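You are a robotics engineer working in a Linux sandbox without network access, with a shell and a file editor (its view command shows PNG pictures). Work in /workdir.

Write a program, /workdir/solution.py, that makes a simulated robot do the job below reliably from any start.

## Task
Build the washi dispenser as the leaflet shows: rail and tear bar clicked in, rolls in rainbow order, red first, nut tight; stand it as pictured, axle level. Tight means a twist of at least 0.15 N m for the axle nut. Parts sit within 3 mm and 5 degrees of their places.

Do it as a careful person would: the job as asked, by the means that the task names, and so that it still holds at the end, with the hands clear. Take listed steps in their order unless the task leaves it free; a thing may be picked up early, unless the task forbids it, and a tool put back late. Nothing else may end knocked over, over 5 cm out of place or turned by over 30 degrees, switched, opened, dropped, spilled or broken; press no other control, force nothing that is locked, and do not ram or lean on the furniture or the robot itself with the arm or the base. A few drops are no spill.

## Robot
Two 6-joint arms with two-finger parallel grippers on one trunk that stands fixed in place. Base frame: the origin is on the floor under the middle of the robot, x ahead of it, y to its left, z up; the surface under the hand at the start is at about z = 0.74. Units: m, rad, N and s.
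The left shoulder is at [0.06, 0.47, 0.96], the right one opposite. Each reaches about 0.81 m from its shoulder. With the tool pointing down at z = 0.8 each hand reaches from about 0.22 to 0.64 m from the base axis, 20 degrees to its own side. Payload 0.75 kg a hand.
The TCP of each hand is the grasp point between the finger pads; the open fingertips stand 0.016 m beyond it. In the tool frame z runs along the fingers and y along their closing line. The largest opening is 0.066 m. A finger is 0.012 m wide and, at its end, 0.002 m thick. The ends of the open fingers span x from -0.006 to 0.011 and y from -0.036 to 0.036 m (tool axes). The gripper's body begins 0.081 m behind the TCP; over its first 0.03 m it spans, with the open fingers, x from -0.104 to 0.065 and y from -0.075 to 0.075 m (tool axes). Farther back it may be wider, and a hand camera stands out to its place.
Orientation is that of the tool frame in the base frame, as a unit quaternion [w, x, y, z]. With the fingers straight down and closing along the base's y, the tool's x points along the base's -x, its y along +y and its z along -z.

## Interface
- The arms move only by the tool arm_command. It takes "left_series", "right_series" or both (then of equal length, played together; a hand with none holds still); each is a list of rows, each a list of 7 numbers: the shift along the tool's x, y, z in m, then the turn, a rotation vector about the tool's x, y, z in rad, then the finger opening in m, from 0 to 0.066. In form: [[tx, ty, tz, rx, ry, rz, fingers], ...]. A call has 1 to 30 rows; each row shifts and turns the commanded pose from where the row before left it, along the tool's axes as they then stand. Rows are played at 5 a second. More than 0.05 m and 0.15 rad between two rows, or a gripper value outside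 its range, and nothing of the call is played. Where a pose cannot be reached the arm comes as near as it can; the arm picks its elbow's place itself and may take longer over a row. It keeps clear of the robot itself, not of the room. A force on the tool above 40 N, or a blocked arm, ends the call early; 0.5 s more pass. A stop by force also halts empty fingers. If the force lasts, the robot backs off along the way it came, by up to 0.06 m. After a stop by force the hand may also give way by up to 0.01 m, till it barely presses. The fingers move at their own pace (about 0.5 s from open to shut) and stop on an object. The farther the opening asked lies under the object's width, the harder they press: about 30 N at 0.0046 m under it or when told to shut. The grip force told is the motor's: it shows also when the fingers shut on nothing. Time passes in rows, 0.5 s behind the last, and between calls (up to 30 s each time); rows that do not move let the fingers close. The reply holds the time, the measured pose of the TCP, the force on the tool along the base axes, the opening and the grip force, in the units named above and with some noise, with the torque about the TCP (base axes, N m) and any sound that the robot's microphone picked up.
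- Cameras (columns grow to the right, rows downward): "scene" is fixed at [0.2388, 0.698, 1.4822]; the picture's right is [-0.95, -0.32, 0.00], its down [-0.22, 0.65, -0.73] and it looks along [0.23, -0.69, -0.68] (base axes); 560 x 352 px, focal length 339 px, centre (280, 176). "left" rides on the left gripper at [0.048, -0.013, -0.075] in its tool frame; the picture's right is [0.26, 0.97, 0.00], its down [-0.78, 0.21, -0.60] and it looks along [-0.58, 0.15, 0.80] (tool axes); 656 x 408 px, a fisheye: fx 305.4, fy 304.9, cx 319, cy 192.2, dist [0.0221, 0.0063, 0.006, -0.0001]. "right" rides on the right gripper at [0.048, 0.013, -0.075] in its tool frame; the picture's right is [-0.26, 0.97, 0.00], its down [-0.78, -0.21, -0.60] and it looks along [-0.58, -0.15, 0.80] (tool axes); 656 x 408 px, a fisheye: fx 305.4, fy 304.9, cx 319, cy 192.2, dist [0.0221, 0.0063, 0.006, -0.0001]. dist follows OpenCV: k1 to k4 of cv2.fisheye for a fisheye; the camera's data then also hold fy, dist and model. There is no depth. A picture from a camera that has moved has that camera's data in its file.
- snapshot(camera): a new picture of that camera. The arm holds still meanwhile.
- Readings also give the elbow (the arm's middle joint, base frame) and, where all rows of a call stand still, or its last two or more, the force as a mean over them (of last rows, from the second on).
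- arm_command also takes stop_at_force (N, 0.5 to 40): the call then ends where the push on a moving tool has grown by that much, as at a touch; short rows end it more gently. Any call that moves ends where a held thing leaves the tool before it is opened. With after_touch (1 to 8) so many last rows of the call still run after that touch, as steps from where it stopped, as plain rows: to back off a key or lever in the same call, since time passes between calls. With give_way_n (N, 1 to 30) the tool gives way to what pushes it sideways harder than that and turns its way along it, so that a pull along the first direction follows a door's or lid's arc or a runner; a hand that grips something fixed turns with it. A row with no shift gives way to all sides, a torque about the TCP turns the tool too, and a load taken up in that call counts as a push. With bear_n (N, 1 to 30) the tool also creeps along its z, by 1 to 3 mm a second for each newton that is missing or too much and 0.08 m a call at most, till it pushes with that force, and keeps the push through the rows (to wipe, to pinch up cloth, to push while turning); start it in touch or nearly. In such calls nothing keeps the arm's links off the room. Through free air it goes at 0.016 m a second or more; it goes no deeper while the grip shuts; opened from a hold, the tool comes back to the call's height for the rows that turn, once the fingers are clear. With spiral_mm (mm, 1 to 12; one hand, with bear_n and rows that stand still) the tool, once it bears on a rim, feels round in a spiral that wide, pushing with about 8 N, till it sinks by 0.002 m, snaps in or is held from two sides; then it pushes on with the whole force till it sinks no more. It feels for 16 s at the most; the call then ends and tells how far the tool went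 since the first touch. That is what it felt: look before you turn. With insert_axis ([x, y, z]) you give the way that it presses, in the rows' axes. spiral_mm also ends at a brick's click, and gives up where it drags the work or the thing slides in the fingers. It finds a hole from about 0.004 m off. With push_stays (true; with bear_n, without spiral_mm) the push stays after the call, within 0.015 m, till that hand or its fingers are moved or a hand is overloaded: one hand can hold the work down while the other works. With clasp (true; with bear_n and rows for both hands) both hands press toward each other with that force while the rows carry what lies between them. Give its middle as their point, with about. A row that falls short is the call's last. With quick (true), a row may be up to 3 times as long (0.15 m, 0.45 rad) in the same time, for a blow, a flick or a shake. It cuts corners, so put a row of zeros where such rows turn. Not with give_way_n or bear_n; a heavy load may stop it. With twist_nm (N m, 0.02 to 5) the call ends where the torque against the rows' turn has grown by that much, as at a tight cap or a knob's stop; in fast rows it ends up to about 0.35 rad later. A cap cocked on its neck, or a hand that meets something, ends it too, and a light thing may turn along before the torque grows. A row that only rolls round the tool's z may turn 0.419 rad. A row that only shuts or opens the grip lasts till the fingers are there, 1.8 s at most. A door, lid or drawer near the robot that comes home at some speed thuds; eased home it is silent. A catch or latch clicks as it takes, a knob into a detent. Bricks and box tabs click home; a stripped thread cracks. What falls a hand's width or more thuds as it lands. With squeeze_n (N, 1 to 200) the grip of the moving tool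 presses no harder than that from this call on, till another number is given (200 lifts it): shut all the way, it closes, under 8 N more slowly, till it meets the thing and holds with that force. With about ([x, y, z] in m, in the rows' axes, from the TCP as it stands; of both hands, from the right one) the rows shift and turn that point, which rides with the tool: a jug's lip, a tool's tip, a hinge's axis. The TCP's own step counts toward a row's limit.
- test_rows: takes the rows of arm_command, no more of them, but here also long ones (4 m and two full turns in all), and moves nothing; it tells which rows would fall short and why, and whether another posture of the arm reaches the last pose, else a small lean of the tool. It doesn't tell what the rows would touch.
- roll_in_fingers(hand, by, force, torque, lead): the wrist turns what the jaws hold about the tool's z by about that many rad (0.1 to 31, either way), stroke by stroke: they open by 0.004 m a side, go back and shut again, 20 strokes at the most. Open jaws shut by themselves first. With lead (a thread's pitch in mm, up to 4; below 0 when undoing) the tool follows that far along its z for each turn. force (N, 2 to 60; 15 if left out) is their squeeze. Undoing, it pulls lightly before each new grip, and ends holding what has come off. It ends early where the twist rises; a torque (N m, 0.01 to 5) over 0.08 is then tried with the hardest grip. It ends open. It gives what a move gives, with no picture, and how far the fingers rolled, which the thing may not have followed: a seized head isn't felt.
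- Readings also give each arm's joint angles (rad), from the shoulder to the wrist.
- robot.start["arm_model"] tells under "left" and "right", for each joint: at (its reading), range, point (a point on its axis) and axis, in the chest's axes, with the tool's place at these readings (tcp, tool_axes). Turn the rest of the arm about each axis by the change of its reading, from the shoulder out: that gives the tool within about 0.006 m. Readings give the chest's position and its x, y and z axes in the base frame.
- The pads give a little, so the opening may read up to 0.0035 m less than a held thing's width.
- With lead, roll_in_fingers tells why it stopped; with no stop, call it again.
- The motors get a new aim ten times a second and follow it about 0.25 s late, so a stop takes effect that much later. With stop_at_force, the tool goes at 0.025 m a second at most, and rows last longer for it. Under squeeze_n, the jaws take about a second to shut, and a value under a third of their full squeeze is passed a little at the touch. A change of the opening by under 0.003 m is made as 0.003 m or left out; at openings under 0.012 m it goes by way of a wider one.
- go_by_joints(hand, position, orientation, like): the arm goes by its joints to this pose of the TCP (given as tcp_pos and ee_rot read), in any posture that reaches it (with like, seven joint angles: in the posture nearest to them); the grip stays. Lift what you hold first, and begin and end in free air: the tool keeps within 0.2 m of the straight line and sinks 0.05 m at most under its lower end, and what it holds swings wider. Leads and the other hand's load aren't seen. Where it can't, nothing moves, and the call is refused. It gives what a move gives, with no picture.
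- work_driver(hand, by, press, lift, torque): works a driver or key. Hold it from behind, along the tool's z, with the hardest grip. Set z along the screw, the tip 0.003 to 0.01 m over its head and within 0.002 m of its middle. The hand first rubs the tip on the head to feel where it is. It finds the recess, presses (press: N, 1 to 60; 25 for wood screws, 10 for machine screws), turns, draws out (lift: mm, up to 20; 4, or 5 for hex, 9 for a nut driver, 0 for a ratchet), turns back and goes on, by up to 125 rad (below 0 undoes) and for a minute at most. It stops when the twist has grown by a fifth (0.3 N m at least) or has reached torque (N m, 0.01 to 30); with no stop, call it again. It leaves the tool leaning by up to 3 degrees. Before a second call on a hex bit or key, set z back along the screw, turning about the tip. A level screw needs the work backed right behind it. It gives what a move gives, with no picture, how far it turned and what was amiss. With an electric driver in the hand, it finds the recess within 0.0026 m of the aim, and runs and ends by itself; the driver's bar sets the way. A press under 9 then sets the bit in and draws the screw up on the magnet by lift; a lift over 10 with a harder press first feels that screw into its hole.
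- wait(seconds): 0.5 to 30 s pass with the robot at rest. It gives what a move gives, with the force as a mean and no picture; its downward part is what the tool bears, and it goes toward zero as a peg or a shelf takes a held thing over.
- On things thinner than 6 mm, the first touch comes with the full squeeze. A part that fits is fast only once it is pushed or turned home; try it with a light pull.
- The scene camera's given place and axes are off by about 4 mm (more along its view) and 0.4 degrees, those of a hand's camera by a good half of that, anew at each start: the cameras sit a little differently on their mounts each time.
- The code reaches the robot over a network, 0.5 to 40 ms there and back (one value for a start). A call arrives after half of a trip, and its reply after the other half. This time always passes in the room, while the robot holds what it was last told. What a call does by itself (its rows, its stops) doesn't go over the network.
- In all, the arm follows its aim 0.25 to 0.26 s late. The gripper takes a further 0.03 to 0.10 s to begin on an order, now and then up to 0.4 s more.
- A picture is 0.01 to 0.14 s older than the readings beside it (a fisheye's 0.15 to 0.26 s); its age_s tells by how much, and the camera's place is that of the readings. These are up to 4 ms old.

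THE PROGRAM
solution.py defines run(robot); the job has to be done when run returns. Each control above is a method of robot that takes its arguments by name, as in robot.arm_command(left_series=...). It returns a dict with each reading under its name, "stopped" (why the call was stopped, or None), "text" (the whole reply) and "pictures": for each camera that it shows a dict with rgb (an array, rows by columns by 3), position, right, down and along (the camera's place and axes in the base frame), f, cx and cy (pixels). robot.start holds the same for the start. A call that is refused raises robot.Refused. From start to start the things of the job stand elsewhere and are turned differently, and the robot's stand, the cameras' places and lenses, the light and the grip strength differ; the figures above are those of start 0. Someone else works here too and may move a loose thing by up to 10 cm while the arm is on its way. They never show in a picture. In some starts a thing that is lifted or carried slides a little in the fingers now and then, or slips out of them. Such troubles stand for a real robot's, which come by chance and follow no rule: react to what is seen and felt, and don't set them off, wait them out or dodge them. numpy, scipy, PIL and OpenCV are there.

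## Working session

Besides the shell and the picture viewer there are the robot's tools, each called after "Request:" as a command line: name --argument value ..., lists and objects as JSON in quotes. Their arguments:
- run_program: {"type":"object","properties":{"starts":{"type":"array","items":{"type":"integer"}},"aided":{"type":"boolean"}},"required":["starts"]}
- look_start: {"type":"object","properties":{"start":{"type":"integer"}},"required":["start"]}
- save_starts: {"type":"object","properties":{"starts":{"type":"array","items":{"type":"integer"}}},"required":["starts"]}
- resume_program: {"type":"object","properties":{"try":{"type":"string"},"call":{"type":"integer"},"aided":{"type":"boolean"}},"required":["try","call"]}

Start 0 reads:
clock: 0.0
left_tcp_pos: [0.3222, 0.147, 1.0407]
left_ee_rot: [-0.007, 0.001, 1.0, 0.009]
left_force: [0.5, -0.3, -0.8]
left_wrist_torque: [0.02, 0.02, 0.0]
left_gripper_width: 0.066
left_grip_force: 0.0
left_joint angles: [0.888, 0.209, 0.0, 1.363, 0.0, 1.592, 0.887]
left_elbow: [0.1359, 0.3759, 1.2409]
right_tcp_pos: [0.3288, -0.1286, 1.0277]
right_ee_rot: [-0.007, -0.003, 1.0, -0.009]
right_force: [0.1, 0.6, -0.6]
right_wrist_torque: [0.01, 0.0, 0.04]
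right_gripper_width: 0.066
right_grip_force: 0.1
right_joint angles: [0.904, 0.276, 0.0, 1.312, 0.002, 1.576, 0.897]
right_elbow: [0.1459, -0.3611, 1.2322]
chest position: [0.0, -0.0, 0.9599]
chest axes: [[1.0, 0.0, 0.0], [0.0, 1.0, 0.0], [0.0, 0.0, 1.0]]
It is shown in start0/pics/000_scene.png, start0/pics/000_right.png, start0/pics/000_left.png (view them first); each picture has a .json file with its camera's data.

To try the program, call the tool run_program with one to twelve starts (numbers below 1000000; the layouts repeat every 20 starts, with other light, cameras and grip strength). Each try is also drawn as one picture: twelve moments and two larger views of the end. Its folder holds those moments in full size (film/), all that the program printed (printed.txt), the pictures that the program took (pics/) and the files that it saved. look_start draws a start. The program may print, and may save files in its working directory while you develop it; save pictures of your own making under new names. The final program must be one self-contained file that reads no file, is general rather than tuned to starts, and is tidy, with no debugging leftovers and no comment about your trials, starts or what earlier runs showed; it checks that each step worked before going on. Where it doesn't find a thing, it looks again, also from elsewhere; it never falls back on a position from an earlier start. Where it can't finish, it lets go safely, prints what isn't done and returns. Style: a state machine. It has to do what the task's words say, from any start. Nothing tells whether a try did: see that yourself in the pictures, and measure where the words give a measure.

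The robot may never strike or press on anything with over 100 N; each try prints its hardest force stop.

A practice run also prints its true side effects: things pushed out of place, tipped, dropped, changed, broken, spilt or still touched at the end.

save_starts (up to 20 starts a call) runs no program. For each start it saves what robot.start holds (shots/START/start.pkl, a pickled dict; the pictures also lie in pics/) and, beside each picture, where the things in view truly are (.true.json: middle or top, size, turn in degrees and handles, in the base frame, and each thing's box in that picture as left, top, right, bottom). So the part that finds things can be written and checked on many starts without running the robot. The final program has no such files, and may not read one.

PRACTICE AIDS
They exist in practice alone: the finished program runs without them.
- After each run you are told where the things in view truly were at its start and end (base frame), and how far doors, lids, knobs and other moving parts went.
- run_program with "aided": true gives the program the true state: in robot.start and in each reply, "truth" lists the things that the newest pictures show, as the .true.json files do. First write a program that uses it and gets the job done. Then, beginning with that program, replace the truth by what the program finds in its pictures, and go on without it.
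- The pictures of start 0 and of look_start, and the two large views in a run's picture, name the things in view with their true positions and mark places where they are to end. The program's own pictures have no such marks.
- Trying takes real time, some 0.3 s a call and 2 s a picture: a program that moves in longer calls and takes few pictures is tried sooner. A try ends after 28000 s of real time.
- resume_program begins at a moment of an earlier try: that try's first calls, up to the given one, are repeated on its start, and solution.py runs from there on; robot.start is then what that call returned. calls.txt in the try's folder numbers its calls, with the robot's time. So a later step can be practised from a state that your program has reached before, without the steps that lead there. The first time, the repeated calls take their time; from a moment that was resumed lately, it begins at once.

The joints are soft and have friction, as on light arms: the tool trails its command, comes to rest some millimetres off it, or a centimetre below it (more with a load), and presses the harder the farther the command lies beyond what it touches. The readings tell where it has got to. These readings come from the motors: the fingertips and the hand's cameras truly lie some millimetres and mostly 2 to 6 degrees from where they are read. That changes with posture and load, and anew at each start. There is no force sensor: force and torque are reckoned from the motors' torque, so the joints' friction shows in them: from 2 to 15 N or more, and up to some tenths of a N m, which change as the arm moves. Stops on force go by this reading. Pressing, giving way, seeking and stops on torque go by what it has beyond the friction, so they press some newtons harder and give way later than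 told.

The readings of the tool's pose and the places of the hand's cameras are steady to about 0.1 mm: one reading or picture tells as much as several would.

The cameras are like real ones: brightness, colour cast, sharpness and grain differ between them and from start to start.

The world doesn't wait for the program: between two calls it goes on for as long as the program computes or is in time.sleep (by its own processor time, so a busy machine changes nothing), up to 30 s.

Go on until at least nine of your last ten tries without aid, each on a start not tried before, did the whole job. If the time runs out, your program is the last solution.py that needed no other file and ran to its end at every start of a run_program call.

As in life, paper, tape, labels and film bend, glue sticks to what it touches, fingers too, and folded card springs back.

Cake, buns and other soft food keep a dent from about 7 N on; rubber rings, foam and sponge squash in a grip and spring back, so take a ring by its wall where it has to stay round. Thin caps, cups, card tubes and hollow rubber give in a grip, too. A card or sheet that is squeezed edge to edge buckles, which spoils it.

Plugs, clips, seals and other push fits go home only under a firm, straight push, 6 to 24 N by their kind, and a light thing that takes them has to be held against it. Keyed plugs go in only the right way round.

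```bash
cd /workdir; ls -laR . | head -50; cat start0/pics/*.json; nproc; free -g; python3 -c "import cv2, numpy, scipy; print(cv2.__version__, numpy.__version__, scipy.__version__)"
```

```text
.:
total 16
drwxr-xr-x  4 agent agent 4096 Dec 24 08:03 .
drwxr-xr-x 22 root  root  4096 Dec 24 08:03 ..
drwxr-xr-x  2 agent agent 4096 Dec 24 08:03 pics
drwxr-xr-x  3 agent agent 4096 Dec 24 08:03 start0

./pics:
total 8
drwxr-xr-x 2 agent agent 4096 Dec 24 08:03 .
drwxr-xr-x 4 agent agent 4096 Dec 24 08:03 ..

./start0:
total 12
drwxr-xr-x 3 agent agent 4096 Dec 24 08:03 .
drwxr-xr-x 4 agent agent 4096 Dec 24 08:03 ..
drwxr-xr-x 2 agent agent 4096 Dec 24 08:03 pics

./start0/pics:
total 996
drwxr-xr-x 2 agent agent   4096 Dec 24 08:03 .
drwxr-xr-x 3 agent agent   4096 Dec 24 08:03 ..
-rw-r--r-- 1 agent agent    272 Jan  1  1970 000_left.json
-rw-r--r-- 1 agent agent 378127 Jan  1  1970 000_left.png
-rw-r--r-- 1 agent agent    274 Jan  1  1970 000_right.json
-rw-r--r-- 1 agent agent 332107 Jan  1  1970 000_right.png
-rw-r--r-- 1 agent agent    198 Jan  1  1970 000_scene.json
-rw-r--r-- 1 agent agent 280666 Jan  1  1970 000_scene.png
{"position": [0.275, 0.1329, 1.1156], "right": [-0.2548, 0.9668, 0.0206], "down": [0.7844, 0.1942, 0.5891], "along": [0.5656, 0.1662, -0.8078], "f": 305.4, "cx": 319.0, "cy": 192.2, "fy": 304.9, "dist": [0.0221, 0.0063, 0.006, -0.0001], "model": "fisheye", "age_s": 0.229}{"position": [0.2815, -0.1146, 1.1037], "right": [0.2512, 0.9678, -0.0205], "down": [0.785, -0.1914, 0.5891], "along": [0.5662, -0.164, -0.8078], "f": 305.4, "cx": 319.0, "cy": 192.2, "fy": 304.9, "dist": [0.0221, 0.0063, 0.006, -0.0001], "model": "fisheye", "age_s": 0.185}{"position": [0.2388, 0.698, 1.4822], "right": [-0.9488, -0.3157, 0.0], "down": [-0.2163, 0.6499, -0.7286], "along":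 [0.2301, -0.6913, -0.6849], "f": 338.9, "cx": 280.0, "cy": 176.0, "age_s": 0.102}2
               total        used        free      shared  buff/cache   available
Mem:               3           0           3           0           0           3
Swap:              0           0           0
4.12.0 2.3.5 1.16.1
```

View /workdir/start0/pics/000_scene.png

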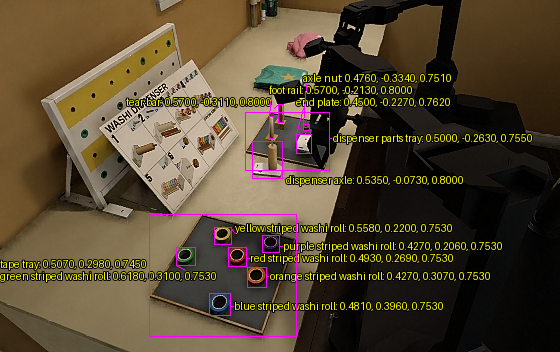

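View /workdir/start0/pics/000_right.png

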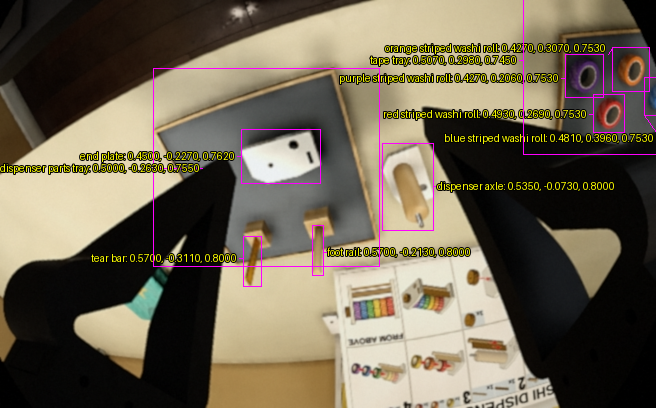

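View /workdir/start0/pics/000_left.png

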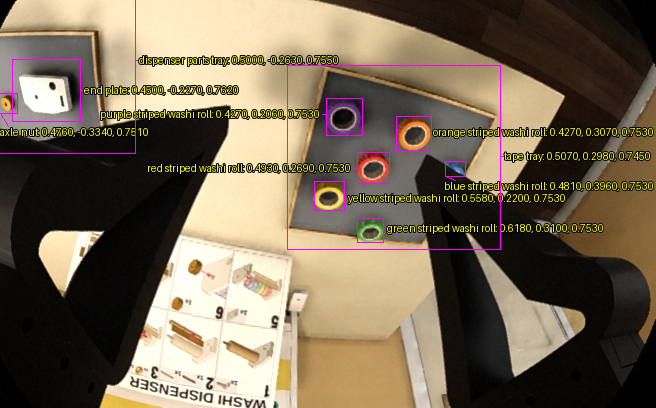

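Request:
save_starts --starts '[0,1,2,3,4,5,6,7,8,9,10,11,12,13,14,15,16,17,18,19]'

```text
shots/0: start.pkl, pics/000_scene.true.json, pics/000_right.true.json, pics/000_left.true.json
shots/1: start.pkl, pics/000_scene.true.json, pics/000_right.true.json, pics/000_left.true.json
shots/2: start.pkl, pics/000_scene.true.json, pics/000_right.true.json, pics/000_left.true.json
shots/3: start.pkl, pics/000_scene.true.json, pics/000_right.true.json, pics/000_left.true.json
shots/4: start.pkl, pics/000_scene.true.json, pics/000_right.true.json, pics/000_left.true.json
shots/5: start.pkl, pics/000_scene.true.json, pics/000_right.true.json, pics/000_left.true.json
shots/6: start.pkl, pics/000_scene.true.json, pics/000_right.true.json, pics/000_left.true.json
shots/7: start.pkl, pics/000_scene.true.json, pics/000_right.true.json, pics/000_left.true.json
shots/8: start.pkl, pics/000_scene.true.json, pics/000_right.true.json, pics/000_left.true.json
shots/9: start.pkl, pics/000_scene.true.json, pics/000_right.true.json, pics/000_left.true.json
shots/10: start.pkl, pics/000_scene.true.json, pics/000_right.true.json, pics/000_left.true.json
shots/11: start.pkl, pics/000_scene.true.json, pics/000_right.true.json, pics/000_left.true.json
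shots/12: start.pkl, pics/000_scene.true.json, pics/000_right.true.json, pics/000_left.true.json
shots/13: start.pkl, pics/000_scene.true.json, pics/000_right.true.json, pics/000_left.true.json
shots/14: start.pkl, pics/000_scene.true.json, pics/000_right.true.json, pics/000_left.true.json
shots/15: start.pkl, pics/000_scene.true.json, pics/000_right.true.json, pics/000_left.true.json
shots/16: start.pkl, pics/000_scene.true.json, pics/000_right.true.json, pics/000_left.true.json
shots/17: start.pkl, pics/000_scene.true.json, pics/000_right.true.json, pics/000_left.true.json
shots/18: start.pkl, pics/000_scene.true.json, pics/000_right.true.json, pics/000_left.true.json
shots/19: start.pkl, pics/000_scene.true.json, pics/000_right.true.json, pics/000_left.true.json
```

Request:
look_start --start 1

```text
clock: 0.0
left_tcp_pos: [0.3157, 0.1609, 1.0662]
left_ee_rot: [-0.007, 0.002, 1.0, 0.009]
left_force: [-0.7, -0.1, 0.0]
left_wrist_torque: [0.05, 0.03, -0.04]
left_gripper_width: 0.066
left_grip_force: 0.1
left_joint angles: [0.881, 0.159, 0.0, 1.349, 0.0, 1.658, 0.876]
left_elbow: [0.128, 0.388, 1.247]
right_tcp_pos: [0.3656, -0.2015, 1.0155]
right_ee_rot: [-0.008, -0.003, 1.0, -0.007]
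right_force: [-0.5, 0.2, 0.2]
right_wrist_torque: [0.0, -0.01, 0.0]
right_gripper_width: 0.066
right_grip_force: 0.1
right_joint angles: [0.721, 0.18, 0.0, 1.487, 0.0, 1.494, 0.716]
right_elbow: [0.144, -0.396, 1.244]
chest position: [-0.0, -0.0002, 0.96]
chest axes: [[1.0, 0.0, 0.0], [0.0, 1.0, 0.0], [0.0, 0.0, 1.0]]
pictures: runs/002_start1/pics/000_scene.png, runs/002_start1/pics/000_right.png, runs/002_start1/pics/000_left.png
```

```bash
cd /workdir; ls -R shots/0 runs; cat shots/0/pics/000_scene.true.json; echo; python3 -c "
import pickle
d=pickle.load(open('shots/0/start.pkl','rb'))
for k,v in d.items():
    if k!='pictures': print(k,':',v)
for k,v in d['pictures'].items(): print(k,{a:(b if a!='rgb' else b.shape) for a,b in v.items()})
"
```

```text
runs:
002_start1

runs/002_start1:
pics

runs/002_start1/pics:
000_left.json
000_left.png
000_right.json
000_right.png
000_scene.json
000_scene.png

shots/0:
pics
start.pkl

shots/0/pics:
000_left.json
000_left.png
000_left.true.json
000_right.json
000_right.png
000_right.true.json
000_scene.json
000_scene.png
000_scene.true.json
{"time_s": 0.0, "things": [{"name": "dispenser axle", "centre": [0.535, -0.073, 0.8], "size": [0.092, 0.056, 0.121], "yaw": -170.0, "tilt": 0, "foot_top_z": [0.74, 0.861], "box": [252, 141, 282, 178]}, {"name": "red striped washi roll", "centre": [0.493, 0.269, 0.753], "size": [0.044, 0.044, 0.015], "yaw": 5.0, "tilt": 0, "foot_top_z": [0.746, 0.761], "box": [228, 247, 246, 266]}, {"name": "orange striped washi roll", "centre": [0.427, 0.307, 0.753], "size": [0.044, 0.044, 0.015], "yaw": -69.0, "tilt": 0, "foot_top_z": [0.746, 0.761], "box": [247, 267, 266, 287]}, {"name": "yellow striped washi roll", "centre": [0.558, 0.22, 0.753], "size": [0.044, 0.044, 0.015], "yaw": 90.0, "tilt": 0, "foot_top_z":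 [0.746, 0.761], "box": [214, 227, 231, 244]}, {"name": "green striped washi roll", "centre": [0.618, 0.31, 0.753], "size": [0.044, 0.044, 0.015], "yaw": 14.0, "tilt": 0, "foot_top_z": [0.746, 0.761], "box": [176, 247, 195, 265]}, {"name": "blue striped washi roll", "centre": [0.481, 0.396, 0.753], "size": [0.044, 0.044, 0.015], "yaw": -123.0, "tilt": 0, "foot_top_z": [0.746, 0.761], "box": [209, 293, 230, 315]}, {"name": "purple striped washi roll", "centre": [0.427, 0.206, 0.753], "size": [0.044, 0.044, 0.015], "yaw": 68.0, "tilt": 0, "foot_top_z": [0.746, 0.761], "box": [262, 235, 279, 252]}, {"name": "end plate", "centre": [0.45, -0.227, 0.762], "size": [0.092, 0.056, 0.009], "yaw": -90.0, "tilt": 0, "foot_top_z": [0.758, 0.767], "box": [296, 134, 311, 153]}, {"name": "tear bar", "centre": [0.57, -0.311, 0.8], "size": [0.004, 0.016, 0.108], "yaw": -90.0, "tilt": 1, "foot_top_z": [0.746, 0.854], "box": [278, 104, 283, 122]}, {"name": "foot rail", "centre": [0.57, -0.213, 0.8], "size": [0.012, 0.012, 0.108], "yaw": -90.0, "tilt": 0, "foot_top_z": [0.746, 0.854], "box": [269, 116, 273, 138]}, {"name": "axle nut", "centre": [0.476, -0.334, 0.751], "size": [0.024, 0.024, 0.011], "yaw": -134.0, "tilt": 0, "foot_top_z": [0.746, 0.757], "box": [303, 124, 309, 130]}, {"name": "dispenser parts tray", "centre": [0.5, -0.263, 0.755], "size": [0.26, 0.28, 0.031], "yaw": -90.0, "tilt": 0, "foot_top_z": [0.74, 0.771], "box": [245, 112, 329, 170]}, {"name": "tape tray", "centre": [0.507, 0.298, 0.745], "size": [0.26, 0.28, 0.011], "yaw": -90.0, "tilt": 0, "foot_top_z": [0.74, 0.751], "box": [149, 214, 296, 336]}]}
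stopped : None
text : clock: 0.0
left_tcp_pos: [0.3222, 0.147, 1.0407]
left_ee_rot: [-0.007, 0.001, 1.0, 0.009]
left_force: [0.5, -0.3, -0.8]
left_wrist_torque: [0.02, 0.02, 0.0]
left_gripper_width: 0.066
left_grip_force: 0.0
left_joint angles: [0.888, 0.209, 0.0, 1.363, 0.0, 1.592, 0.887]
left_elbow: [0.1359, 0.3759, 1.2409]
right_tcp_pos: [0.3288, -0.1286, 1.0277]
right_ee_rot: [-0.007, -0.003, 1.0, -0.009]
right_force: [0.1, 0.6, -0.6]
right_wrist_torque: [0.01, 0.0, 0.04]
right_gripper_width: 0.066
right_grip_force: 0.1
right_joint angles: [0.904, 0.276, 0.0, 1.312, 0.002, 1.576, 0.897]
right_elbow: [0.1459, -0.3611, 1.2322]
chest position: [0.0, -0.0, 0.9599]
chest axes: [[1.0, 0.0, 0.0], [0.0, 1.0, 0.0], [0.0, 0.0, 1.0]]
clock : 0.0
left_tcp_pos : [0.3222, 0.147, 1.0407]
left_ee_rot : [-0.007, 0.001, 1.0, 0.009]
left_force : [0.5, -0.3, -0.8]
left_wrist_torque : [0.02, 0.02, 0.0]
left_gripper_width : 0.066
left_grip_force : 0.0
left_joint angles : [0.888, 0.209, 0.0, 1.363, 0.0, 1.592, 0.887]
left_elbow : [0.1359, 0.3759, 1.2409]
right_tcp_pos : [0.3288, -0.1286, 1.0277]
right_ee_rot : [-0.007, -0.003, 1.0, -0.009]
right_force : [0.1, 0.6, -0.6]
right_wrist_torque : [0.01, 0.0, 0.04]
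right_gripper_width : 0.066
right_grip_force : 0.1
right_joint angles : [0.904, 0.276, 0.0, 1.312, 0.002, 1.576, 0.897]
right_elbow : [0.1459, -0.3611, 1.2322]
chest position : [0.0, -0.0, 0.9599]
chest axes : [[1.0, 0.0, 0.0], [0.0, 1.0, 0.0], [0.0, 0.0, 1.0]]
arm_model : {'left': {'at': [0.88907, 0.20961, 0.0, 1.36293, 0.00035, 1.59226, 0.8868], 'range': [[-3.05433, 3.05433], [-1.81514, 1.22173], [0.0, 0.0], [0.03491, 3.10669], [-3.05433, 3.05433], [-1.8326, 2.19911], [-3.05433, 3.05433]], 'point': [[0.06, 0.47, -0.0481], [0.06, 0.47, 0.0], [0.06, 0.47, 0.0], [0.136, 0.3763, 0.281], [0.2621, 0.221, 0.2807], [0.3251, 0.1433, 0.2805], [0.3235, 0.1452, 0.1758]], 'axis': [[0.0, 0.0, -1.0], [0.7765, 0.6301, 0.0], [0.0, 0.0, 0.0], [0.7765, 0.6301, 0.0], [-0.6301, 0.7765, 0.0018], [0.7765, 0.6301, -0.0003], [0.0149, -0.0179, 0.9997]], 'slides': [False, False, False, False, False, False, False], 'tcp': [0.3222, 0.1469, 0.0808], 'tool_axes': [[-0.9999, 0.0014, 0.0141], [0.0016, 0.9998, 0.0179], [-0.0141, 0.0179, -0.9997]]}, 'right': {'at': [0.90356, 0.27594, 0.0, 1.31161, 0.00087, 1.57656, 0.8978], 'range': [[-3.05433, 3.05433], [-1.81514, 1.22173], [0.0, 0.0], [0.03491, 3.10669], [-3.05433, 3.05433], [-1.8326, 2.19911], [-3.05433, 3.05433]], 'point': [[0.06, -0.47, -0.048], [0.06, -0.47, 0.0], [0.06, -0.47, 0.0], [0.146, -0.3608, 0.2724], [0.2698, -0.2037, 0.2691], [0.3316, -0.1252, 0.2674], [0.3301, -0.127, 0.1627]], 'axis': [[0.0, 0.0, 1.0], [-0.7856, 0.6188, 0.0], [0.0, 0.0, 0.0], [-0.7856, 0.6188, 0.0], [0.6187, 0.7854, -0.0167], [-0.7855, 0.6188, 0.0009], [-0.0147, -0.0171, -0.9997]], 'slides': [False, False, False, False, False, False, False], 'tcp': [0.3288, -0.1286, 0.0677], 'tool_axes': [[-0.9999, -0.0048, 0.0139], [-0.005, 0.9998, -0.0171], [-0.0139, -0.0171, -0.9998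]]}}
scene {'position': array([0.2388, 0.698 , 1.4822]), 'right': array([-0.9488, -0.3157,  0.    ]), 'down': array([-0.2163,  0.6499, -0.7286]), 'along': array([ 0.2301, -0.6913, -0.6849]), 'f': 338.9, 'cx': 280.0, 'cy': 176.0, 'age_s': 0.102, 'rgb': (352, 560, 3)}
right {'position': array([ 0.2815, -0.1146,  1.1037]), 'right': array([ 0.2512,  0.9678, -0.0205]), 'down': array([ 0.785 , -0.1914,  0.5891]), 'along': array([ 0.5662, -0.164 , -0.8078]), 'f': 305.4, 'cx': 319.0, 'cy': 192.2, 'fy': 304.9, 'dist': array([ 0.0221,  0.0063,  0.006 , -0.0001]), 'model': 'fisheye', 'age_s': 0.185, 'rgb': (408, 656, 3)}
left {'position': array([0.275 , 0.1329, 1.1156]), 'right': array([-0.2548,  0.9668,  0.0206]), 'down': array([0.7844, 0.1942, 0.5891]), 'along': array([ 0.5656,  0.1662, -0.8078]), 'f': 305.4, 'cx': 319.0, 'cy': 192.2, 'fy': 304.9, 'dist': array([ 0.0221,  0.0063,  0.006 , -0.0001]), 'model': 'fisheye', 'age_s': 0.229, 'rgb': (408, 656, 3)}
```

View /workdir/runs/002_start1/pics/000_scene.png

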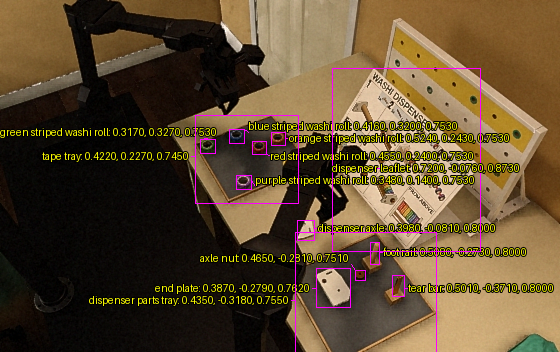

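```bash
cd /workdir; mkdir -p dev view; cat > dev/tab.py <<'E'
import json,pickle,glob
import numpy as np
for s in range(20):
    T={}
    for c in ('scene','left','right'):
        for t in json.load(open(f'shots/{s}/pics/000_{c}.true.json'))['things']:
            T[t['name']]=t
    d=pickle.load(open(f'shots/{s}/start.pkl','rb'))
    print('---',s,d['left_tcp_pos'],d['right_tcp_pos'],d['pictures']['scene']['position'],d['pictures']['scene']['f'],d['pictures']['left']['f'],d['chest position'])
    for n,t in T.items():
        if 'roll' in n: continue
        print('   ',n,t['centre'],t['size'],t['yaw'],t['tilt'],{k:v for k,v in t.items() if k not in ('name','centre','size','yaw','tilt','box')})
    print('   ',[(n.split()[0],t['centre'][:2]) for n,t in T.items() if 'roll' in n], set((tuple(t['size']),t['centre'][2]) for n,t in T.items() if 'roll' in n))
E
python3 dev/tab.py
```

```text
--- 0 [0.3222, 0.147, 1.0407] [0.3288, -0.1286, 1.0277] [0.2388 0.698  1.4822] 338.9 305.4 [0.0, -0.0, 0.9599]
    dispenser axle [0.535, -0.073, 0.8] [0.092, 0.056, 0.121] -170.0 0 {'foot_top_z': [0.74, 0.861]}
    end plate [0.45, -0.227, 0.762] [0.092, 0.056, 0.009] -90.0 0 {'foot_top_z': [0.758, 0.767]}
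    tear bar [0.57, -0.311, 0.8] [0.004, 0.016, 0.108] -90.0 1 {'foot_top_z': [0.746, 0.854]}
    foot rail [0.57, -0.213, 0.8] [0.012, 0.012, 0.108] -90.0 0 {'foot_top_z': [0.746, 0.854]}
    axle nut [0.476, -0.334, 0.751] [0.024, 0.024, 0.011] -134.0 0 {'foot_top_z': [0.746, 0.757]}
    dispenser parts tray [0.5, -0.263, 0.755] [0.26, 0.28, 0.031] -90.0 0 {'foot_top_z': [0.74, 0.771]}
    tape tray [0.507, 0.298, 0.745] [0.26, 0.28, 0.011] -90.0 0 {'foot_top_z': [0.74, 0.751]}
    [('red', [0.493, 0.269]), ('orange', [0.427, 0.307]), ('yellow', [0.558, 0.22]), ('green', [0.618, 0.31]), ('blue', [0.481, 0.396]), ('purple', [0.427, 0.206])] {((0.044, 0.044, 0.015), 0.753)}
--- 1 [0.3157, 0.1609, 1.0662] [0.3656, -0.2015, 1.0155] [-0.0031 -0.7013  1.8686] 483.6 305.4 [-0.0, -0.0002, 0.96]
    dispenser axle [0.398, -0.081, 0.8] [0.092, 0.056, 0.121] 158.0 0 {'foot_top_z': [0.74, 0.861]}
    end plate [0.387, -0.279, 0.762] [0.092, 0.056, 0.009] -94.0 0 {'foot_top_z': [0.758, 0.767]}
    tear bar [0.501, -0.371, 0.8] [0.004, 0.016, 0.108] -94.0 1 {'foot_top_z': [0.746, 0.854]}
    foot rail [0.508, -0.273, 0.8] [0.012, 0.012, 0.108] -94.0 0 {'foot_top_z': [0.746, 0.854]}
    axle nut [0.465, -0.281, 0.751] [0.024, 0.024, 0.011] -101.0 0 {'foot_top_z': [0.746, 0.757]}
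    dispenser parts tray [0.435, -0.318, 0.755] [0.26, 0.28, 0.031] -94.0 0 {'foot_top_z': [0.74, 0.771]}
    tape tray [0.422, 0.227, 0.745] [0.26, 0.28, 0.011] -92.0 0 {'foot_top_z': [0.74, 0.751]}
    dispenser leaflet [0.72, -0.076, 0.873] [0.42, 0.193, 0.265] -91.0 0 {'foot_top_z': [0.74, 1.005]}
    [('red', [0.455, 0.24]), ('orange', [0.524, 0.243]), ('yellow', [0.503, 0.128]), ('green', [0.317, 0.327]), ('blue', [0.416, 0.32]), ('purple', [0.348, 0.14])] {((0.044, 0.044, 0.015), 0.753)}
--- 2 [0.3622, 0.208, 1.019] [0.341, -0.0886, 0.977] [ 0.1309 -0.2692  1.78  ] 414.4 305.4 [0.0, 0.0001, 0.96]
    dispenser axle [0.542, 0.027, 0.8] [0.092, 0.056, 0.121] -24.0 0 {'foot_top_z': [0.74, 0.861]}
    end plate [0.381, -0.191, 0.762] [0.092, 0.056, 0.009] -86.0 0 {'foot_top_z': [0.758, 0.767]}
    tear bar [0.507, -0.267, 0.8] [0.004, 0.016, 0.108] -86.0 1 {'foot_top_z': [0.746, 0.854]}
    foot rail [0.5, -0.168, 0.8] [0.012, 0.012, 0.108] -86.0 0 {'foot_top_z': [0.746, 0.854]}
    axle nut [0.335, -0.387, 0.745] [0.024, 0.024, 0.011] -134.0 0 {'foot_top_z': [0.74, 0.751]}
    dispenser parts tray [0.434, -0.223, 0.755] [0.26, 0.28, 0.031] -86.0 0 {'foot_top_z': [0.74, 0.771]}
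    tape tray [0.438, 0.292, 0.745] [0.26, 0.28, 0.011] -102.0 0 {'foot_top_z': [0.74, 0.751]}
    dispenser leaflet [0.729, 0.028, 0.873] [0.42, 0.193, 0.265] -89.0 0 {'foot_top_z': [0.74, 1.005]}
    [('red', [0.521, 0.215]), ('orange', [0.42, 0.29]), ('yellow', [0.404, 0.216]), ('green', [0.535, 0.374]), ('blue', [0.335, 0.346]), ('purple', [0.328, 0.209])] {((0.044, 0.044, 0.015), 0.753)}
--- 3 [0.3165, 0.1577, 1.0344] [0.3402, -0.0913, 1.0391] [-0.1154 -0.6281  1.8774] 483.6 305.4 [0.0001, 0.0001, 0.96]
    dispenser axle [0.451, 0.061, 0.8] [0.092, 0.056, 0.121] -21.0 0 {'foot_top_z': [0.74, 0.861]}
    end plate [0.349, -0.17, 0.762] [0.092, 0.056, 0.009] -97.0 0 {'foot_top_z': [0.758, 0.767]}
    tear bar [0.458, -0.268, 0.8] [0.004, 0.016, 0.108] -97.0 1 {'foot_top_z': [0.746, 0.854]}
    foot rail [0.47, -0.17, 0.8] [0.012, 0.012, 0.108] -97.0 0 {'foot_top_z': [0.746, 0.854]}
    axle nut [0.491, -0.288, 0.751] [0.024, 0.024, 0.011] 72.0 0 {'foot_top_z': [0.746, 0.757]}
    tape tray [0.401, 0.261, 0.745] [0.26, 0.28, 0.011] -93.0 0 {'foot_top_z': [0.74, 0.751]}
    dispenser parts tray [0.394, -0.211, 0.755] [0.26, 0.28, 0.031] -97.0 0 {'foot_top_z': [0.74, 0.771]}
    dispenser leaflet [0.687, -0.023, 0.873] [0.42, 0.193, 0.265] -93.0 0 {'foot_top_z': [0.74, 1.005]}
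    [('red', [0.451, 0.259]), ('orange', [0.351, 0.263]), ('yellow', [0.422, 0.176]), ('green', [0.383, 0.338]), ('blue', [0.455, 0.337]), ('purple', [0.286, 0.207])] {((0.044, 0.044, 0.015), 0.753)}
--- 4 [0.3258, 0.1382, 1.0414] [0.3722, -0.188, 0.9776] [ 0.0448 -0.7345  1.3682] 483.6 305.4 [-0.0001, 0.0, 0.96]
    dispenser axle [0.531, -0.043, 0.8] [0.092, 0.056, 0.121] 6.0 0 {'foot_top_z': [0.74, 0.861]}
    end plate [0.434, -0.274, 0.762] [0.092, 0.056, 0.009] -83.0 0 {'foot_top_z': [0.758, 0.767]}
    tear bar [0.564, -0.342, 0.8] [0.004, 0.016, 0.108] -83.0 1 {'foot_top_z': [0.746, 0.854]}
    foot rail [0.551, -0.244, 0.8] [0.012, 0.012, 0.108] -83.0 0 {'foot_top_z': [0.746, 0.854]}
    axle nut [0.614, -0.398, 0.751] [0.024, 0.024, 0.011] -40.0 0 {'foot_top_z': [0.746, 0.757]}
    dispenser parts tray [0.488, -0.303, 0.755] [0.26, 0.28, 0.031] -83.0 0 {'foot_top_z': [0.74, 0.771]}
    tape tray [0.492, 0.205, 0.745] [0.26, 0.28, 0.011] -90.0 0 {'foot_top_z': [0.74, 0.751]}
    [('red', [0.542, 0.205]), ('orange', [0.384, 0.223]), ('yellow', [0.542, 0.127]), ('green', [0.462, 0.264]), ('blue', [0.583, 0.268]), ('purple', [0.393, 0.138])] {((0.044, 0.044, 0.015), 0.753)}
--- 5 [0.2847, 0.0528, 1.0581] [0.3186, -0.1526, 1.0449] [ 0.3046 -0.2262  1.7536] 374.4 305.4 [0.0, -0.0, 0.9599]
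    dispenser axle [0.535, -0.079, 0.8] [0.092, 0.056, 0.121] 83.0 0 {'foot_top_z': [0.74, 0.861]}
    end plate [0.448, -0.258, 0.762] [0.092, 0.056, 0.009] -99.0 0 {'foot_top_z': [0.758, 0.767]}
    tear bar [0.553, -0.361, 0.8] [0.004, 0.016, 0.108] -99.0 1 {'foot_top_z': [0.746, 0.854]}
    foot rail [0.569, -0.263, 0.8] [0.012, 0.012, 0.108] -99.0 0 {'foot_top_z': [0.746, 0.854]}
    axle nut [0.519, -0.32, 0.751] [0.024, 0.024, 0.011] 7.0 0 {'foot_top_z': [0.746, 0.757]}
    tape tray [0.468, 0.149, 0.745] [0.26, 0.28, 0.011] -86.0 0 {'foot_top_z': [0.74, 0.751]}
    dispenser parts tray [0.492, -0.302, 0.755] [0.26, 0.28, 0.031] -99.0 0 {'foot_top_z': [0.74, 0.771]}
    [('red', [0.582, 0.118]), ('orange', [0.495, 0.154]), ('yellow', [0.489, 0.069]), ('green', [0.418, 0.115]), ('blue', [0.565, 0.221]), ('purple', [0.358, 0.107])] {((0.044, 0.044, 0.015), 0.753)}
--- 6 [0.3654, 0.2031, 1.0302] [0.3404, -0.0884, 0.9768] [ 0.032  -0.083   1.7818] 483.6 305.4 [-0.0002, -0.0001, 0.96]
    dispenser axle [0.404, 0.048, 0.8] [0.092, 0.056, 0.121] 22.0 0 {'foot_top_z': [0.74, 0.861]}
    end plate [0.325, -0.273, 0.762] [0.092, 0.056, 0.009] -91.0 0 {'foot_top_z': [0.758, 0.767]}
    tear bar [0.443, -0.362, 0.8] [0.004, 0.016, 0.108] -91.0 1 {'foot_top_z': [0.746, 0.854]}
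    foot rail [0.445, -0.261, 0.8] [0.012, 0.012, 0.108] -91.0 0 {'foot_top_z': [0.746, 0.854]}
    axle nut [0.305, -0.196, 0.751] [0.024, 0.024, 0.011] -148.0 0 {'foot_top_z': [0.746, 0.757]}
    tape tray [0.4, 0.267, 0.745] [0.26, 0.28, 0.011] -95.0 0 {'foot_top_z': [0.74, 0.751]}
    dispenser parts tray [0.374, -0.31, 0.755] [0.26, 0.28, 0.031] -91.0 0 {'foot_top_z': [0.74, 0.771]}
    dispenser leaflet [0.681, -0.022, 0.873] [0.42, 0.193, 0.265] -95.0 0 {'foot_top_z': [0.74, 1.005]}
    [('red', [0.45, 0.263]), ('orange', [0.366, 0.284]), ('yellow', [0.48, 0.194]), ('green', [0.357, 0.348]), ('blue', [0.513, 0.351]), ('purple', [0.289, 0.195])] {((0.044, 0.044, 0.015), 0.753)}
--- 7 [0.3672, 0.1997, 1.0161] [0.3381, -0.1004, 1.0387] [-0.0694 -0.1282  2.0998] 483.6 305.4 [0.0001, -0.0001, 0.96]
    dispenser axle [0.305, -0.04, 0.8] [0.092, 0.056, 0.121] 105.0 0 {'foot_top_z': [0.74, 0.861]}
    end plate [0.338, -0.242, 0.762] [0.092, 0.056, 0.009] -90.0 0 {'foot_top_z': [0.758, 0.767]}
    tear bar [0.459, -0.327, 0.8] [0.004, 0.016, 0.108] -90.0 1 {'foot_top_z': [0.746, 0.854]}
    foot rail [0.458, -0.228, 0.8] [0.012, 0.012, 0.108] -90.0 0 {'foot_top_z': [0.746, 0.854]}
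    axle nut [0.406, -0.192, 0.751] [0.024, 0.024, 0.011] 150.0 0 {'foot_top_z': [0.746, 0.757]}
    tape tray [0.397, 0.32, 0.745] [0.26, 0.28, 0.011] -84.0 0 {'foot_top_z': [0.74, 0.751]}
    dispenser parts tray [0.389, -0.278, 0.755] [0.26, 0.28, 0.031] -90.0 0 {'foot_top_z': [0.74, 0.771]}
    dispenser leaflet [0.679, 0.041, 0.873] [0.42, 0.193, 0.265] -91.0 0 {'foot_top_z': [0.74, 1.005]}
    [('red', [0.468, 0.339]), ('orange', [0.316, 0.303]), ('yellow', [0.498, 0.246]), ('green', [0.276, 0.402]), ('blue', [0.445, 0.419]), ('purple', [0.395, 0.246])] {((0.044, 0.044, 0.015), 0.753)}
--- 8 [0.3433, 0.2384, 1.0439] [0.3353, -0.1087, 0.9996] [ 0.1861 -0.1191  1.7792] 416.1 305.4 [-0.0, -0.0001, 0.9601]
    dispenser axle [0.411, 0.012, 0.8] [0.092, 0.056, 0.121] 88.0 0 {'foot_top_z': [0.74, 0.861]}
    end plate [0.392, -0.232, 0.762] [0.092, 0.056, 0.009] -96.0 0 {'foot_top_z': [0.758, 0.767]}
    tear bar [0.504, -0.328, 0.8] [0.004, 0.016, 0.108] -96.0 1 {'foot_top_z': [0.746, 0.854]}
    foot rail [0.513, -0.23, 0.8] [0.012, 0.012, 0.108] -96.0 0 {'foot_top_z': [0.746, 0.854]}
    axle nut [0.461, -0.17, 0.751] [0.024, 0.024, 0.011] 65.0 0 {'foot_top_z': [0.746, 0.757]}
    tape tray [0.429, 0.258, 0.745] [0.26, 0.28, 0.011] -83.0 0 {'foot_top_z': [0.74, 0.751]}
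    dispenser parts tray [0.439, -0.272, 0.755] [0.26, 0.28, 0.031] -96.0 0 {'foot_top_z': [0.74, 0.771]}
    dispenser leaflet [0.709, 0.03, 0.873] [0.42, 0.193, 0.265] -89.0 0 {'foot_top_z': [0.74, 1.005]}
    [('red', [0.527, 0.273]), ('orange', [0.333, 0.299]), ('yellow', [0.513, 0.192]), ('green', [0.423, 0.357]), ('blue', [0.495, 0.357]), ('purple', [0.389, 0.174])] {((0.044, 0.044, 0.015), 0.753)}
--- 9 [0.3623, 0.2096, 1.0569] [0.3439, -0.0761, 1.0197] [-0.0893 -0.1762  2.0553] 483.6 305.4 [0.0001, -0.0001, 0.9599]
    dispenser axle [0.35, -0.016, 0.8] [0.092, 0.056, 0.121] -74.0 0 {'foot_top_z': [0.74, 0.861]}
    end plate [0.352, -0.193, 0.762] [0.092, 0.056, 0.009] -97.0 0 {'foot_top_z': [0.758, 0.767]}
    tear bar [0.461, -0.291, 0.8] [0.004, 0.016, 0.108] -97.0 1 {'foot_top_z': [0.746, 0.854]}
    foot rail [0.472, -0.193, 0.8] [0.012, 0.012, 0.108] -97.0 0 {'foot_top_z': [0.746, 0.854]}
    axle nut [0.511, -0.214, 0.751] [0.024, 0.024, 0.011] -116.0 0 {'foot_top_z': [0.746, 0.757]}
    dispenser parts tray [0.397, -0.234, 0.755] [0.26, 0.28, 0.031] -97.0 0 {'foot_top_z': [0.74, 0.771]}
    tape tray [0.396, 0.331, 0.745] [0.26, 0.28, 0.011] -97.0 0 {'foot_top_z': [0.74, 0.751]}
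    dispenser leaflet [0.695, 0.085, 0.873] [0.42, 0.193, 0.265] -98.0 0 {'foot_top_z': [0.74, 1.005]}
    [('red', [0.274, 0.258]), ('orange', [0.297, 0.327]), ('yellow', [0.516, 0.387]), ('green', [0.379, 0.349]), ('blue', [0.436, 0.429]), ('purple', [0.37, 0.246])] {((0.044, 0.044, 0.015), 0.753)}
--- 10 [0.342, 0.2413, 1.0846] [0.3352, -0.1107, 1.0093] [ 0.1685 -0.0208  1.7809] 440.6 305.4 [-0.0001, 0.0, 0.96]
    dispenser axle [0.414, -0.024, 0.8] [0.092, 0.056, 0.121] -27.0 0 {'foot_top_z': [0.74, 0.861]}
    end plate [0.356, -0.222, 0.762] [0.092, 0.056, 0.009] -91.0 0 {'foot_top_z': [0.758, 0.767]}
    tear bar [0.474, -0.309, 0.8] [0.004, 0.016, 0.108] -91.0 1 {'foot_top_z': [0.746, 0.854]}
    foot rail [0.476, -0.21, 0.8] [0.012, 0.012, 0.108] -91.0 0 {'foot_top_z': [0.746, 0.854]}
    axle nut [0.294, -0.211, 0.751] [0.024, 0.024, 0.011] 91.0 0 {'foot_top_z': [0.746, 0.757]}
    dispenser parts tray [0.405, -0.259, 0.755] [0.26, 0.28, 0.031] -91.0 0 {'foot_top_z': [0.74, 0.771]}
    tape tray [0.395, 0.305, 0.745] [0.26, 0.28, 0.011] -90.0 0 {'foot_top_z': [0.74, 0.751]}
    dispenser leaflet [0.698, 0.036, 0.873] [0.42, 0.193, 0.265] -91.0 0 {'foot_top_z': [0.74, 1.005]}
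    [('red', [0.407, 0.298]), ('orange', [0.378, 0.384]), ('yellow', [0.508, 0.297]), ('green', [0.301, 0.397]), ('blue', [0.445, 0.383]), ('purple', [0.344, 0.206])] {((0.044, 0.044, 0.015), 0.753)}
--- 11 [0.3254, 0.1381, 1.016] [0.3313, -0.1214, 0.9778] [0.1959 0.2998 1.759 ] 337.2 305.4 [0.0001, 0.0001, 0.9601]
    dispenser axle [0.547, -0.035, 0.8] [0.092, 0.056, 0.121] -37.0 0 {'foot_top_z': [0.74, 0.861]}
    end plate [0.444, -0.244, 0.762] [0.092, 0.056, 0.009] -95.0 0 {'foot_top_z': [0.758, 0.767]}
    tear bar [0.557, -0.338, 0.8] [0.004, 0.016, 0.108] -95.0 1 {'foot_top_z': [0.746, 0.854]}
    foot rail [0.565, -0.24, 0.8] [0.012, 0.012, 0.108] -95.0 0 {'foot_top_z': [0.746, 0.854]}
    axle nut [0.517, -0.281, 0.751] [0.024, 0.024, 0.011] 145.0 0 {'foot_top_z': [0.746, 0.757]}
    dispenser parts tray [0.491, -0.284, 0.755] [0.26, 0.28, 0.031] -95.0 0 {'foot_top_z': [0.74, 0.771]}
    tape tray [0.483, 0.335, 0.745] [0.26, 0.28, 0.011] -91.0 0 {'foot_top_z': [0.74, 0.751]}
    [('red', [0.374, 0.234]), ('orange', [0.472, 0.331]), ('yellow', [0.589, 0.408]), ('green', [0.4, 0.352]), ('blue', [0.498, 0.436]), ('purple', [0.47, 0.237])] {((0.044, 0.044, 0.015), 0.753)}
--- 12 [0.2679, 0.1114, 1.078] [0.272, -0.0963, 1.0536] [ 0.1933 -0.7268  1.4716] 428.2 305.4 [0.0, 0.0001, 0.96]
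    dispenser axle [0.347, -0.034, 0.8] [0.092, 0.056, 0.121] -53.0 0 {'foot_top_z': [0.74, 0.861]}
    end plate [0.403, -0.285, 0.762] [0.092, 0.056, 0.009] -95.0 0 {'foot_top_z': [0.758, 0.767]}
    tear bar [0.515, -0.38, 0.8] [0.004, 0.016, 0.108] -95.0 1 {'foot_top_z': [0.746, 0.854]}
    foot rail [0.523, -0.282, 0.8] [0.012, 0.012, 0.108] -95.0 0 {'foot_top_z': [0.746, 0.854]}
    axle nut [0.474, -0.394, 0.751] [0.024, 0.024, 0.011] 28.0 0 {'foot_top_z': [0.746, 0.757]}
    tape tray [0.445, 0.255, 0.745] [0.26, 0.28, 0.011] -90.0 0 {'foot_top_z': [0.74, 0.751]}
    dispenser parts tray [0.449, -0.325, 0.755] [0.26, 0.28, 0.031] -95.0 0 {'foot_top_z': [0.74, 0.771]}
    [('red', [0.495, 0.255]), ('orange', [0.395, 0.255]), ('yellow', [0.506, 0.162]), ('green', [0.387, 0.354]), ('blue', [0.519, 0.348]), ('purple', [0.348, 0.19])] {((0.044, 0.044, 0.015), 0.753)}
--- 13 [0.3387, 0.099, 0.9773] [0.3051, -0.1797, 1.0687] [ 0.0132 -0.2886  2.0538] 483.6 305.4 [-0.0001, 0.0002, 0.96]
    dispenser axle [0.342, -0.051, 0.8] [0.092, 0.056, 0.121] -35.0 0 {'foot_top_z': [0.74, 0.861]}
    end plate [0.389, -0.232, 0.762] [0.092, 0.056, 0.009] -91.0 0 {'foot_top_z': [0.758, 0.767]}
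    tear bar [0.507, -0.32, 0.8] [0.004, 0.016, 0.108] -91.0 1 {'foot_top_z': [0.746, 0.854]}
    foot rail [0.51, -0.221, 0.8] [0.012, 0.012, 0.108] -91.0 0 {'foot_top_z': [0.746, 0.854]}
    axle nut [0.498, -0.283, 0.751] [0.024, 0.024, 0.011] -132.0 0 {'foot_top_z': [0.746, 0.757]}
    tape tray [0.433, 0.223, 0.745] [0.26, 0.28, 0.011] -96.0 0 {'foot_top_z': [0.74, 0.751]}
    dispenser parts tray [0.438, -0.269, 0.755] [0.26, 0.28, 0.031] -91.0 0 {'foot_top_z': [0.74, 0.771]}
    [('red', [0.529, 0.199]), ('orange', [0.315, 0.161]), ('yellow', [0.531, 0.119]), ('green', [0.34, 0.265]), ('blue', [0.434, 0.316]), ('purple', [0.394, 0.152])] {((0.044, 0.044, 0.015), 0.753)}
--- 14 [0.3175, 0.1563, 1.0615] [0.2826, -0.0584, 1.0547] [ 0.2969 -1.0464  1.5429] 483.6 305.4 [-0.0001, 0.0, 0.96]
    dispenser axle [0.512, -0.032, 0.8] [0.092, 0.056, 0.121] -49.0 0 {'foot_top_z': [0.74, 0.861]}
    end plate [0.391, -0.23, 0.762] [0.092, 0.056, 0.009] -97.0 0 {'foot_top_z': [0.758, 0.767]}
    tear bar [0.499, -0.332, 0.8] [0.004, 0.016, 0.108] -97.0 1 {'foot_top_z': [0.746, 0.854]}
    foot rail [0.512, -0.231, 0.8] [0.012, 0.012, 0.108] -97.0 0 {'foot_top_z': [0.746, 0.854]}
    axle nut [0.328, -0.155, 0.751] [0.024, 0.024, 0.011] -155.0 0 {'foot_top_z': [0.746, 0.757]}
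    tape tray [0.429, 0.288, 0.745] [0.26, 0.28, 0.011] -98.0 0 {'foot_top_z': [0.74, 0.751]}
    dispenser parts tray [0.436, -0.272, 0.755] [0.26, 0.28, 0.031] -97.0 0 {'foot_top_z': [0.74, 0.771]}
    [('red', [0.449, 0.283]), ('orange', [0.523, 0.272]), ('yellow', [0.52, 0.19]), ('green', [0.39, 0.372]), ('blue', [0.521, 0.345]), ('purple', [0.378, 0.306])] {((0.044, 0.044, 0.015), 0.753)}
--- 15 [0.3766, 0.1796, 1.0066] [0.3338, -0.1125, 0.9779] [ 0.2155 -0.0783  1.7715] 439.0 305.4 [-0.0002, 0.0, 0.96]
    dispenser axle [0.402, 0.009, 0.8] [0.092, 0.056, 0.121] 21.0 0 {'foot_top_z': [0.74, 0.861]}
    end plate [0.38, -0.242, 0.762] [0.092, 0.056, 0.009] -83.0 0 {'foot_top_z': [0.758, 0.767]}
    tear bar [0.509, -0.312, 0.8] [0.004, 0.016, 0.108] -83.0 1 {'foot_top_z': [0.746, 0.854]}
    foot rail [0.497, -0.214, 0.8] [0.012, 0.012, 0.108] -83.0 0 {'foot_top_z': [0.746, 0.854]}
    axle nut [0.467, -0.227, 0.751] [0.024, 0.024, 0.011] -177.0 0 {'foot_top_z': [0.746, 0.757]}
    tape tray [0.424, 0.257, 0.745] [0.26, 0.28, 0.011] -84.0 0 {'foot_top_z': [0.74, 0.751]}
    dispenser parts tray [0.433, -0.272, 0.755] [0.26, 0.28, 0.031] -83.0 0 {'foot_top_z': [0.74, 0.771]}
    dispenser leaflet [0.734, 0.023, 0.873] [0.42, 0.193, 0.265] -90.0 0 {'foot_top_z': [0.74, 1.005]}
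    [('red', [0.522, 0.299]), ('orange', [0.409, 0.244]), ('yellow', [0.503, 0.172]), ('green', [0.31, 0.347]), ('blue', [0.441, 0.338]), ('purple', [0.325, 0.168])] {((0.044, 0.044, 0.015), 0.753)}
--- 16 [0.3806, 0.2752, 1.0732] [0.3376, -0.0986, 0.9772] [ 0.0738 -0.0483  1.8252] 483.6 305.4 [0.0, 0.0002, 0.9599]
    dispenser axle [0.292, 0.053, 0.8] [0.092, 0.056, 0.121] 136.0 0 {'foot_top_z': [0.74, 0.861]}
    end plate [0.302, -0.228, 0.762] [0.092, 0.056, 0.009] -91.0 0 {'foot_top_z': [0.758, 0.767]}
    tear bar [0.421, -0.314, 0.8] [0.004, 0.016, 0.108] -91.0 1 {'foot_top_z': [0.746, 0.854]}
    foot rail [0.422, -0.216, 0.8] [0.012, 0.012, 0.108] -91.0 0 {'foot_top_z': [0.746, 0.854]}
    axle nut [0.435, -0.355, 0.751] [0.024, 0.024, 0.011] -151.0 0 {'foot_top_z': [0.746, 0.757]}
    dispenser parts tray [0.351, -0.265, 0.755] [0.26, 0.28, 0.031] -91.0 0 {'foot_top_z': [0.74, 0.771]}
    tape tray [0.344, 0.299, 0.745] [0.26, 0.28, 0.011] -85.0 0 {'foot_top_z': [0.74, 0.751]}
    dispenser leaflet [0.63, 0.031, 0.873] [0.42, 0.193, 0.265] -92.0 0 {'foot_top_z': [0.74, 1.005]}
    [('red', [0.394, 0.304]), ('orange', [0.28, 0.311]), ('yellow', [0.418, 0.238]), ('green', [0.287, 0.372]), ('blue', [0.382, 0.391]), ('purple', [0.32, 0.242])] {((0.044, 0.044, 0.015), 0.753)}
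--- 17 [0.3592, 0.2142, 1.0279] [0.3364, -0.1041, 0.9774] [ 0.1707 -0.1377  1.7558] 398.9 305.4 [0.0, -0.0001, 0.96]
    dispenser axle [0.525, 0.021, 0.8] [0.092, 0.056, 0.121] -92.0 0 {'foot_top_z': [0.74, 0.861]}
    end plate [0.399, -0.225, 0.762] [0.092, 0.056, 0.009] -92.0 0 {'foot_top_z': [0.758, 0.767]}
    tear bar [0.516, -0.314, 0.8] [0.004, 0.016, 0.108] -92.0 1 {'foot_top_z': [0.746, 0.854]}
    foot rail [0.52, -0.215, 0.8] [0.012, 0.012, 0.108] -92.0 0 {'foot_top_z': [0.746, 0.854]}
    axle nut [0.545, -0.167, 0.751] [0.024, 0.024, 0.011] -149.0 0 {'foot_top_z': [0.746, 0.757]}
    tape tray [0.413, 0.251, 0.745] [0.26, 0.28, 0.011] -93.0 0 {'foot_top_z': [0.74, 0.751]}
    dispenser parts tray [0.448, -0.262, 0.755] [0.26, 0.28, 0.031] -92.0 0 {'foot_top_z': [0.74, 0.771]}
    [('red', [0.443, 0.346]), ('orange', [0.302, 0.265]), ('yellow', [0.392, 0.252]), ('green', [0.302, 0.19]), ('blue', [0.528, 0.284]), ('purple', [0.392, 0.178])] {((0.044, 0.044, 0.015), 0.753)}
--- 18 [0.3108, 0.1695, 1.0901] [0.2708, -0.1006, 1.0829] [0.3072 0.1772 1.812 ] 376.5 305.4 [-0.0001, -0.0001, 0.96]
    dispenser axle [0.533, -0.029, 0.8] [0.092, 0.056, 0.121] -131.0 0 {'foot_top_z': [0.74, 0.861]}
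    end plate [0.428, -0.261, 0.762] [0.092, 0.056, 0.009] -82.0 0 {'foot_top_z': [0.758, 0.767]}
    tear bar [0.558, -0.329, 0.8] [0.004, 0.016, 0.108] -82.0 1 {'foot_top_z': [0.746, 0.854]}
    foot rail [0.545, -0.231, 0.8] [0.012, 0.012, 0.108] -82.0 0 {'foot_top_z': [0.746, 0.854]}
    axle nut [0.523, -0.392, 0.751] [0.024, 0.024, 0.011] -131.0 0 {'foot_top_z': [0.746, 0.757]}
    tape tray [0.478, 0.283, 0.745] [0.26, 0.28, 0.011] -88.0 0 {'foot_top_z': [0.74, 0.751]}
    dispenser parts tray [0.482, -0.29, 0.755] [0.26, 0.28, 0.031] -82.0 0 {'foot_top_z': [0.74, 0.771]}
    [('red', [0.56, 0.285]), ('orange', [0.428, 0.281]), ('yellow', [0.489, 0.289]), ('green', [0.496, 0.378]), ('blue', [0.579, 0.345]), ('purple', [0.466, 0.208])] {((0.044, 0.044, 0.015), 0.753)}
--- 19 [0.3051, 0.1802, 1.1021] [0.3313, -0.1219, 1.0223] [-0.0411  1.0466  1.5486] 483.6 305.4 [-0.0001, -0.0, 0.9599]
    dispenser axle [0.375, 0.04, 0.8] [0.092, 0.056, 0.121] -115.0 0 {'foot_top_z': [0.74, 0.861]}
    end plate [0.397, -0.199, 0.762] [0.092, 0.056, 0.009] -92.0 0 {'foot_top_z': [0.758, 0.767]}
    tear bar [0.514, -0.288, 0.8] [0.004, 0.016, 0.108] -92.0 1 {'foot_top_z': [0.746, 0.854]}
    foot rail [0.518, -0.189, 0.8] [0.012, 0.012, 0.108] -92.0 0 {'foot_top_z': [0.746, 0.854]}
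    axle nut [0.501, -0.338, 0.751] [0.024, 0.024, 0.011] -170.0 0 {'foot_top_z': [0.746, 0.757]}
    dispenser parts tray [0.446, -0.237, 0.755] [0.26, 0.28, 0.031] -92.0 0 {'foot_top_z': [0.74, 0.771]}
    tape tray [0.458, 0.289, 0.745] [0.26, 0.28, 0.011] -90.0 0 {'foot_top_z': [0.74, 0.751]}
    dispenser leaflet [0.713, 0.03, 0.873] [0.42, 0.193, 0.265] -90.0 0 {'foot_top_z': [0.74, 1.005]}
    [('red', [0.456, 0.289]), ('orange', [0.482, 0.216]), ('yellow', [0.569, 0.195]), ('green', [0.417, 0.391]), ('blue', [0.532, 0.376]), ('purple', [0.557, 0.29])] {((0.044, 0.044, 0.015), 0.753)}
```

```bash
cd /workdir; cat > dev/mont.py <<'E'
import pickle,numpy as np,cv2,sys
for cam in ('scene','left','right'):
    ims=[pickle.load(open(f'shots/{s}/start.pkl','rb'))['pictures'][cam]['rgb'] for s in range(20)]
    for k in range(2):
        sub=ims[k*10:k*10+10]
        sub=sub+[np.zeros_like(sub[0])]*2
        m=np.vstack([np.hstack(sub[i*3:i*3+3]) for i in range(4)])
        cv2.imwrite(f'view/m_{cam}{k}.png',m[...,::-1])
E
python3 dev/mont.py
```

```text
(no output)
```

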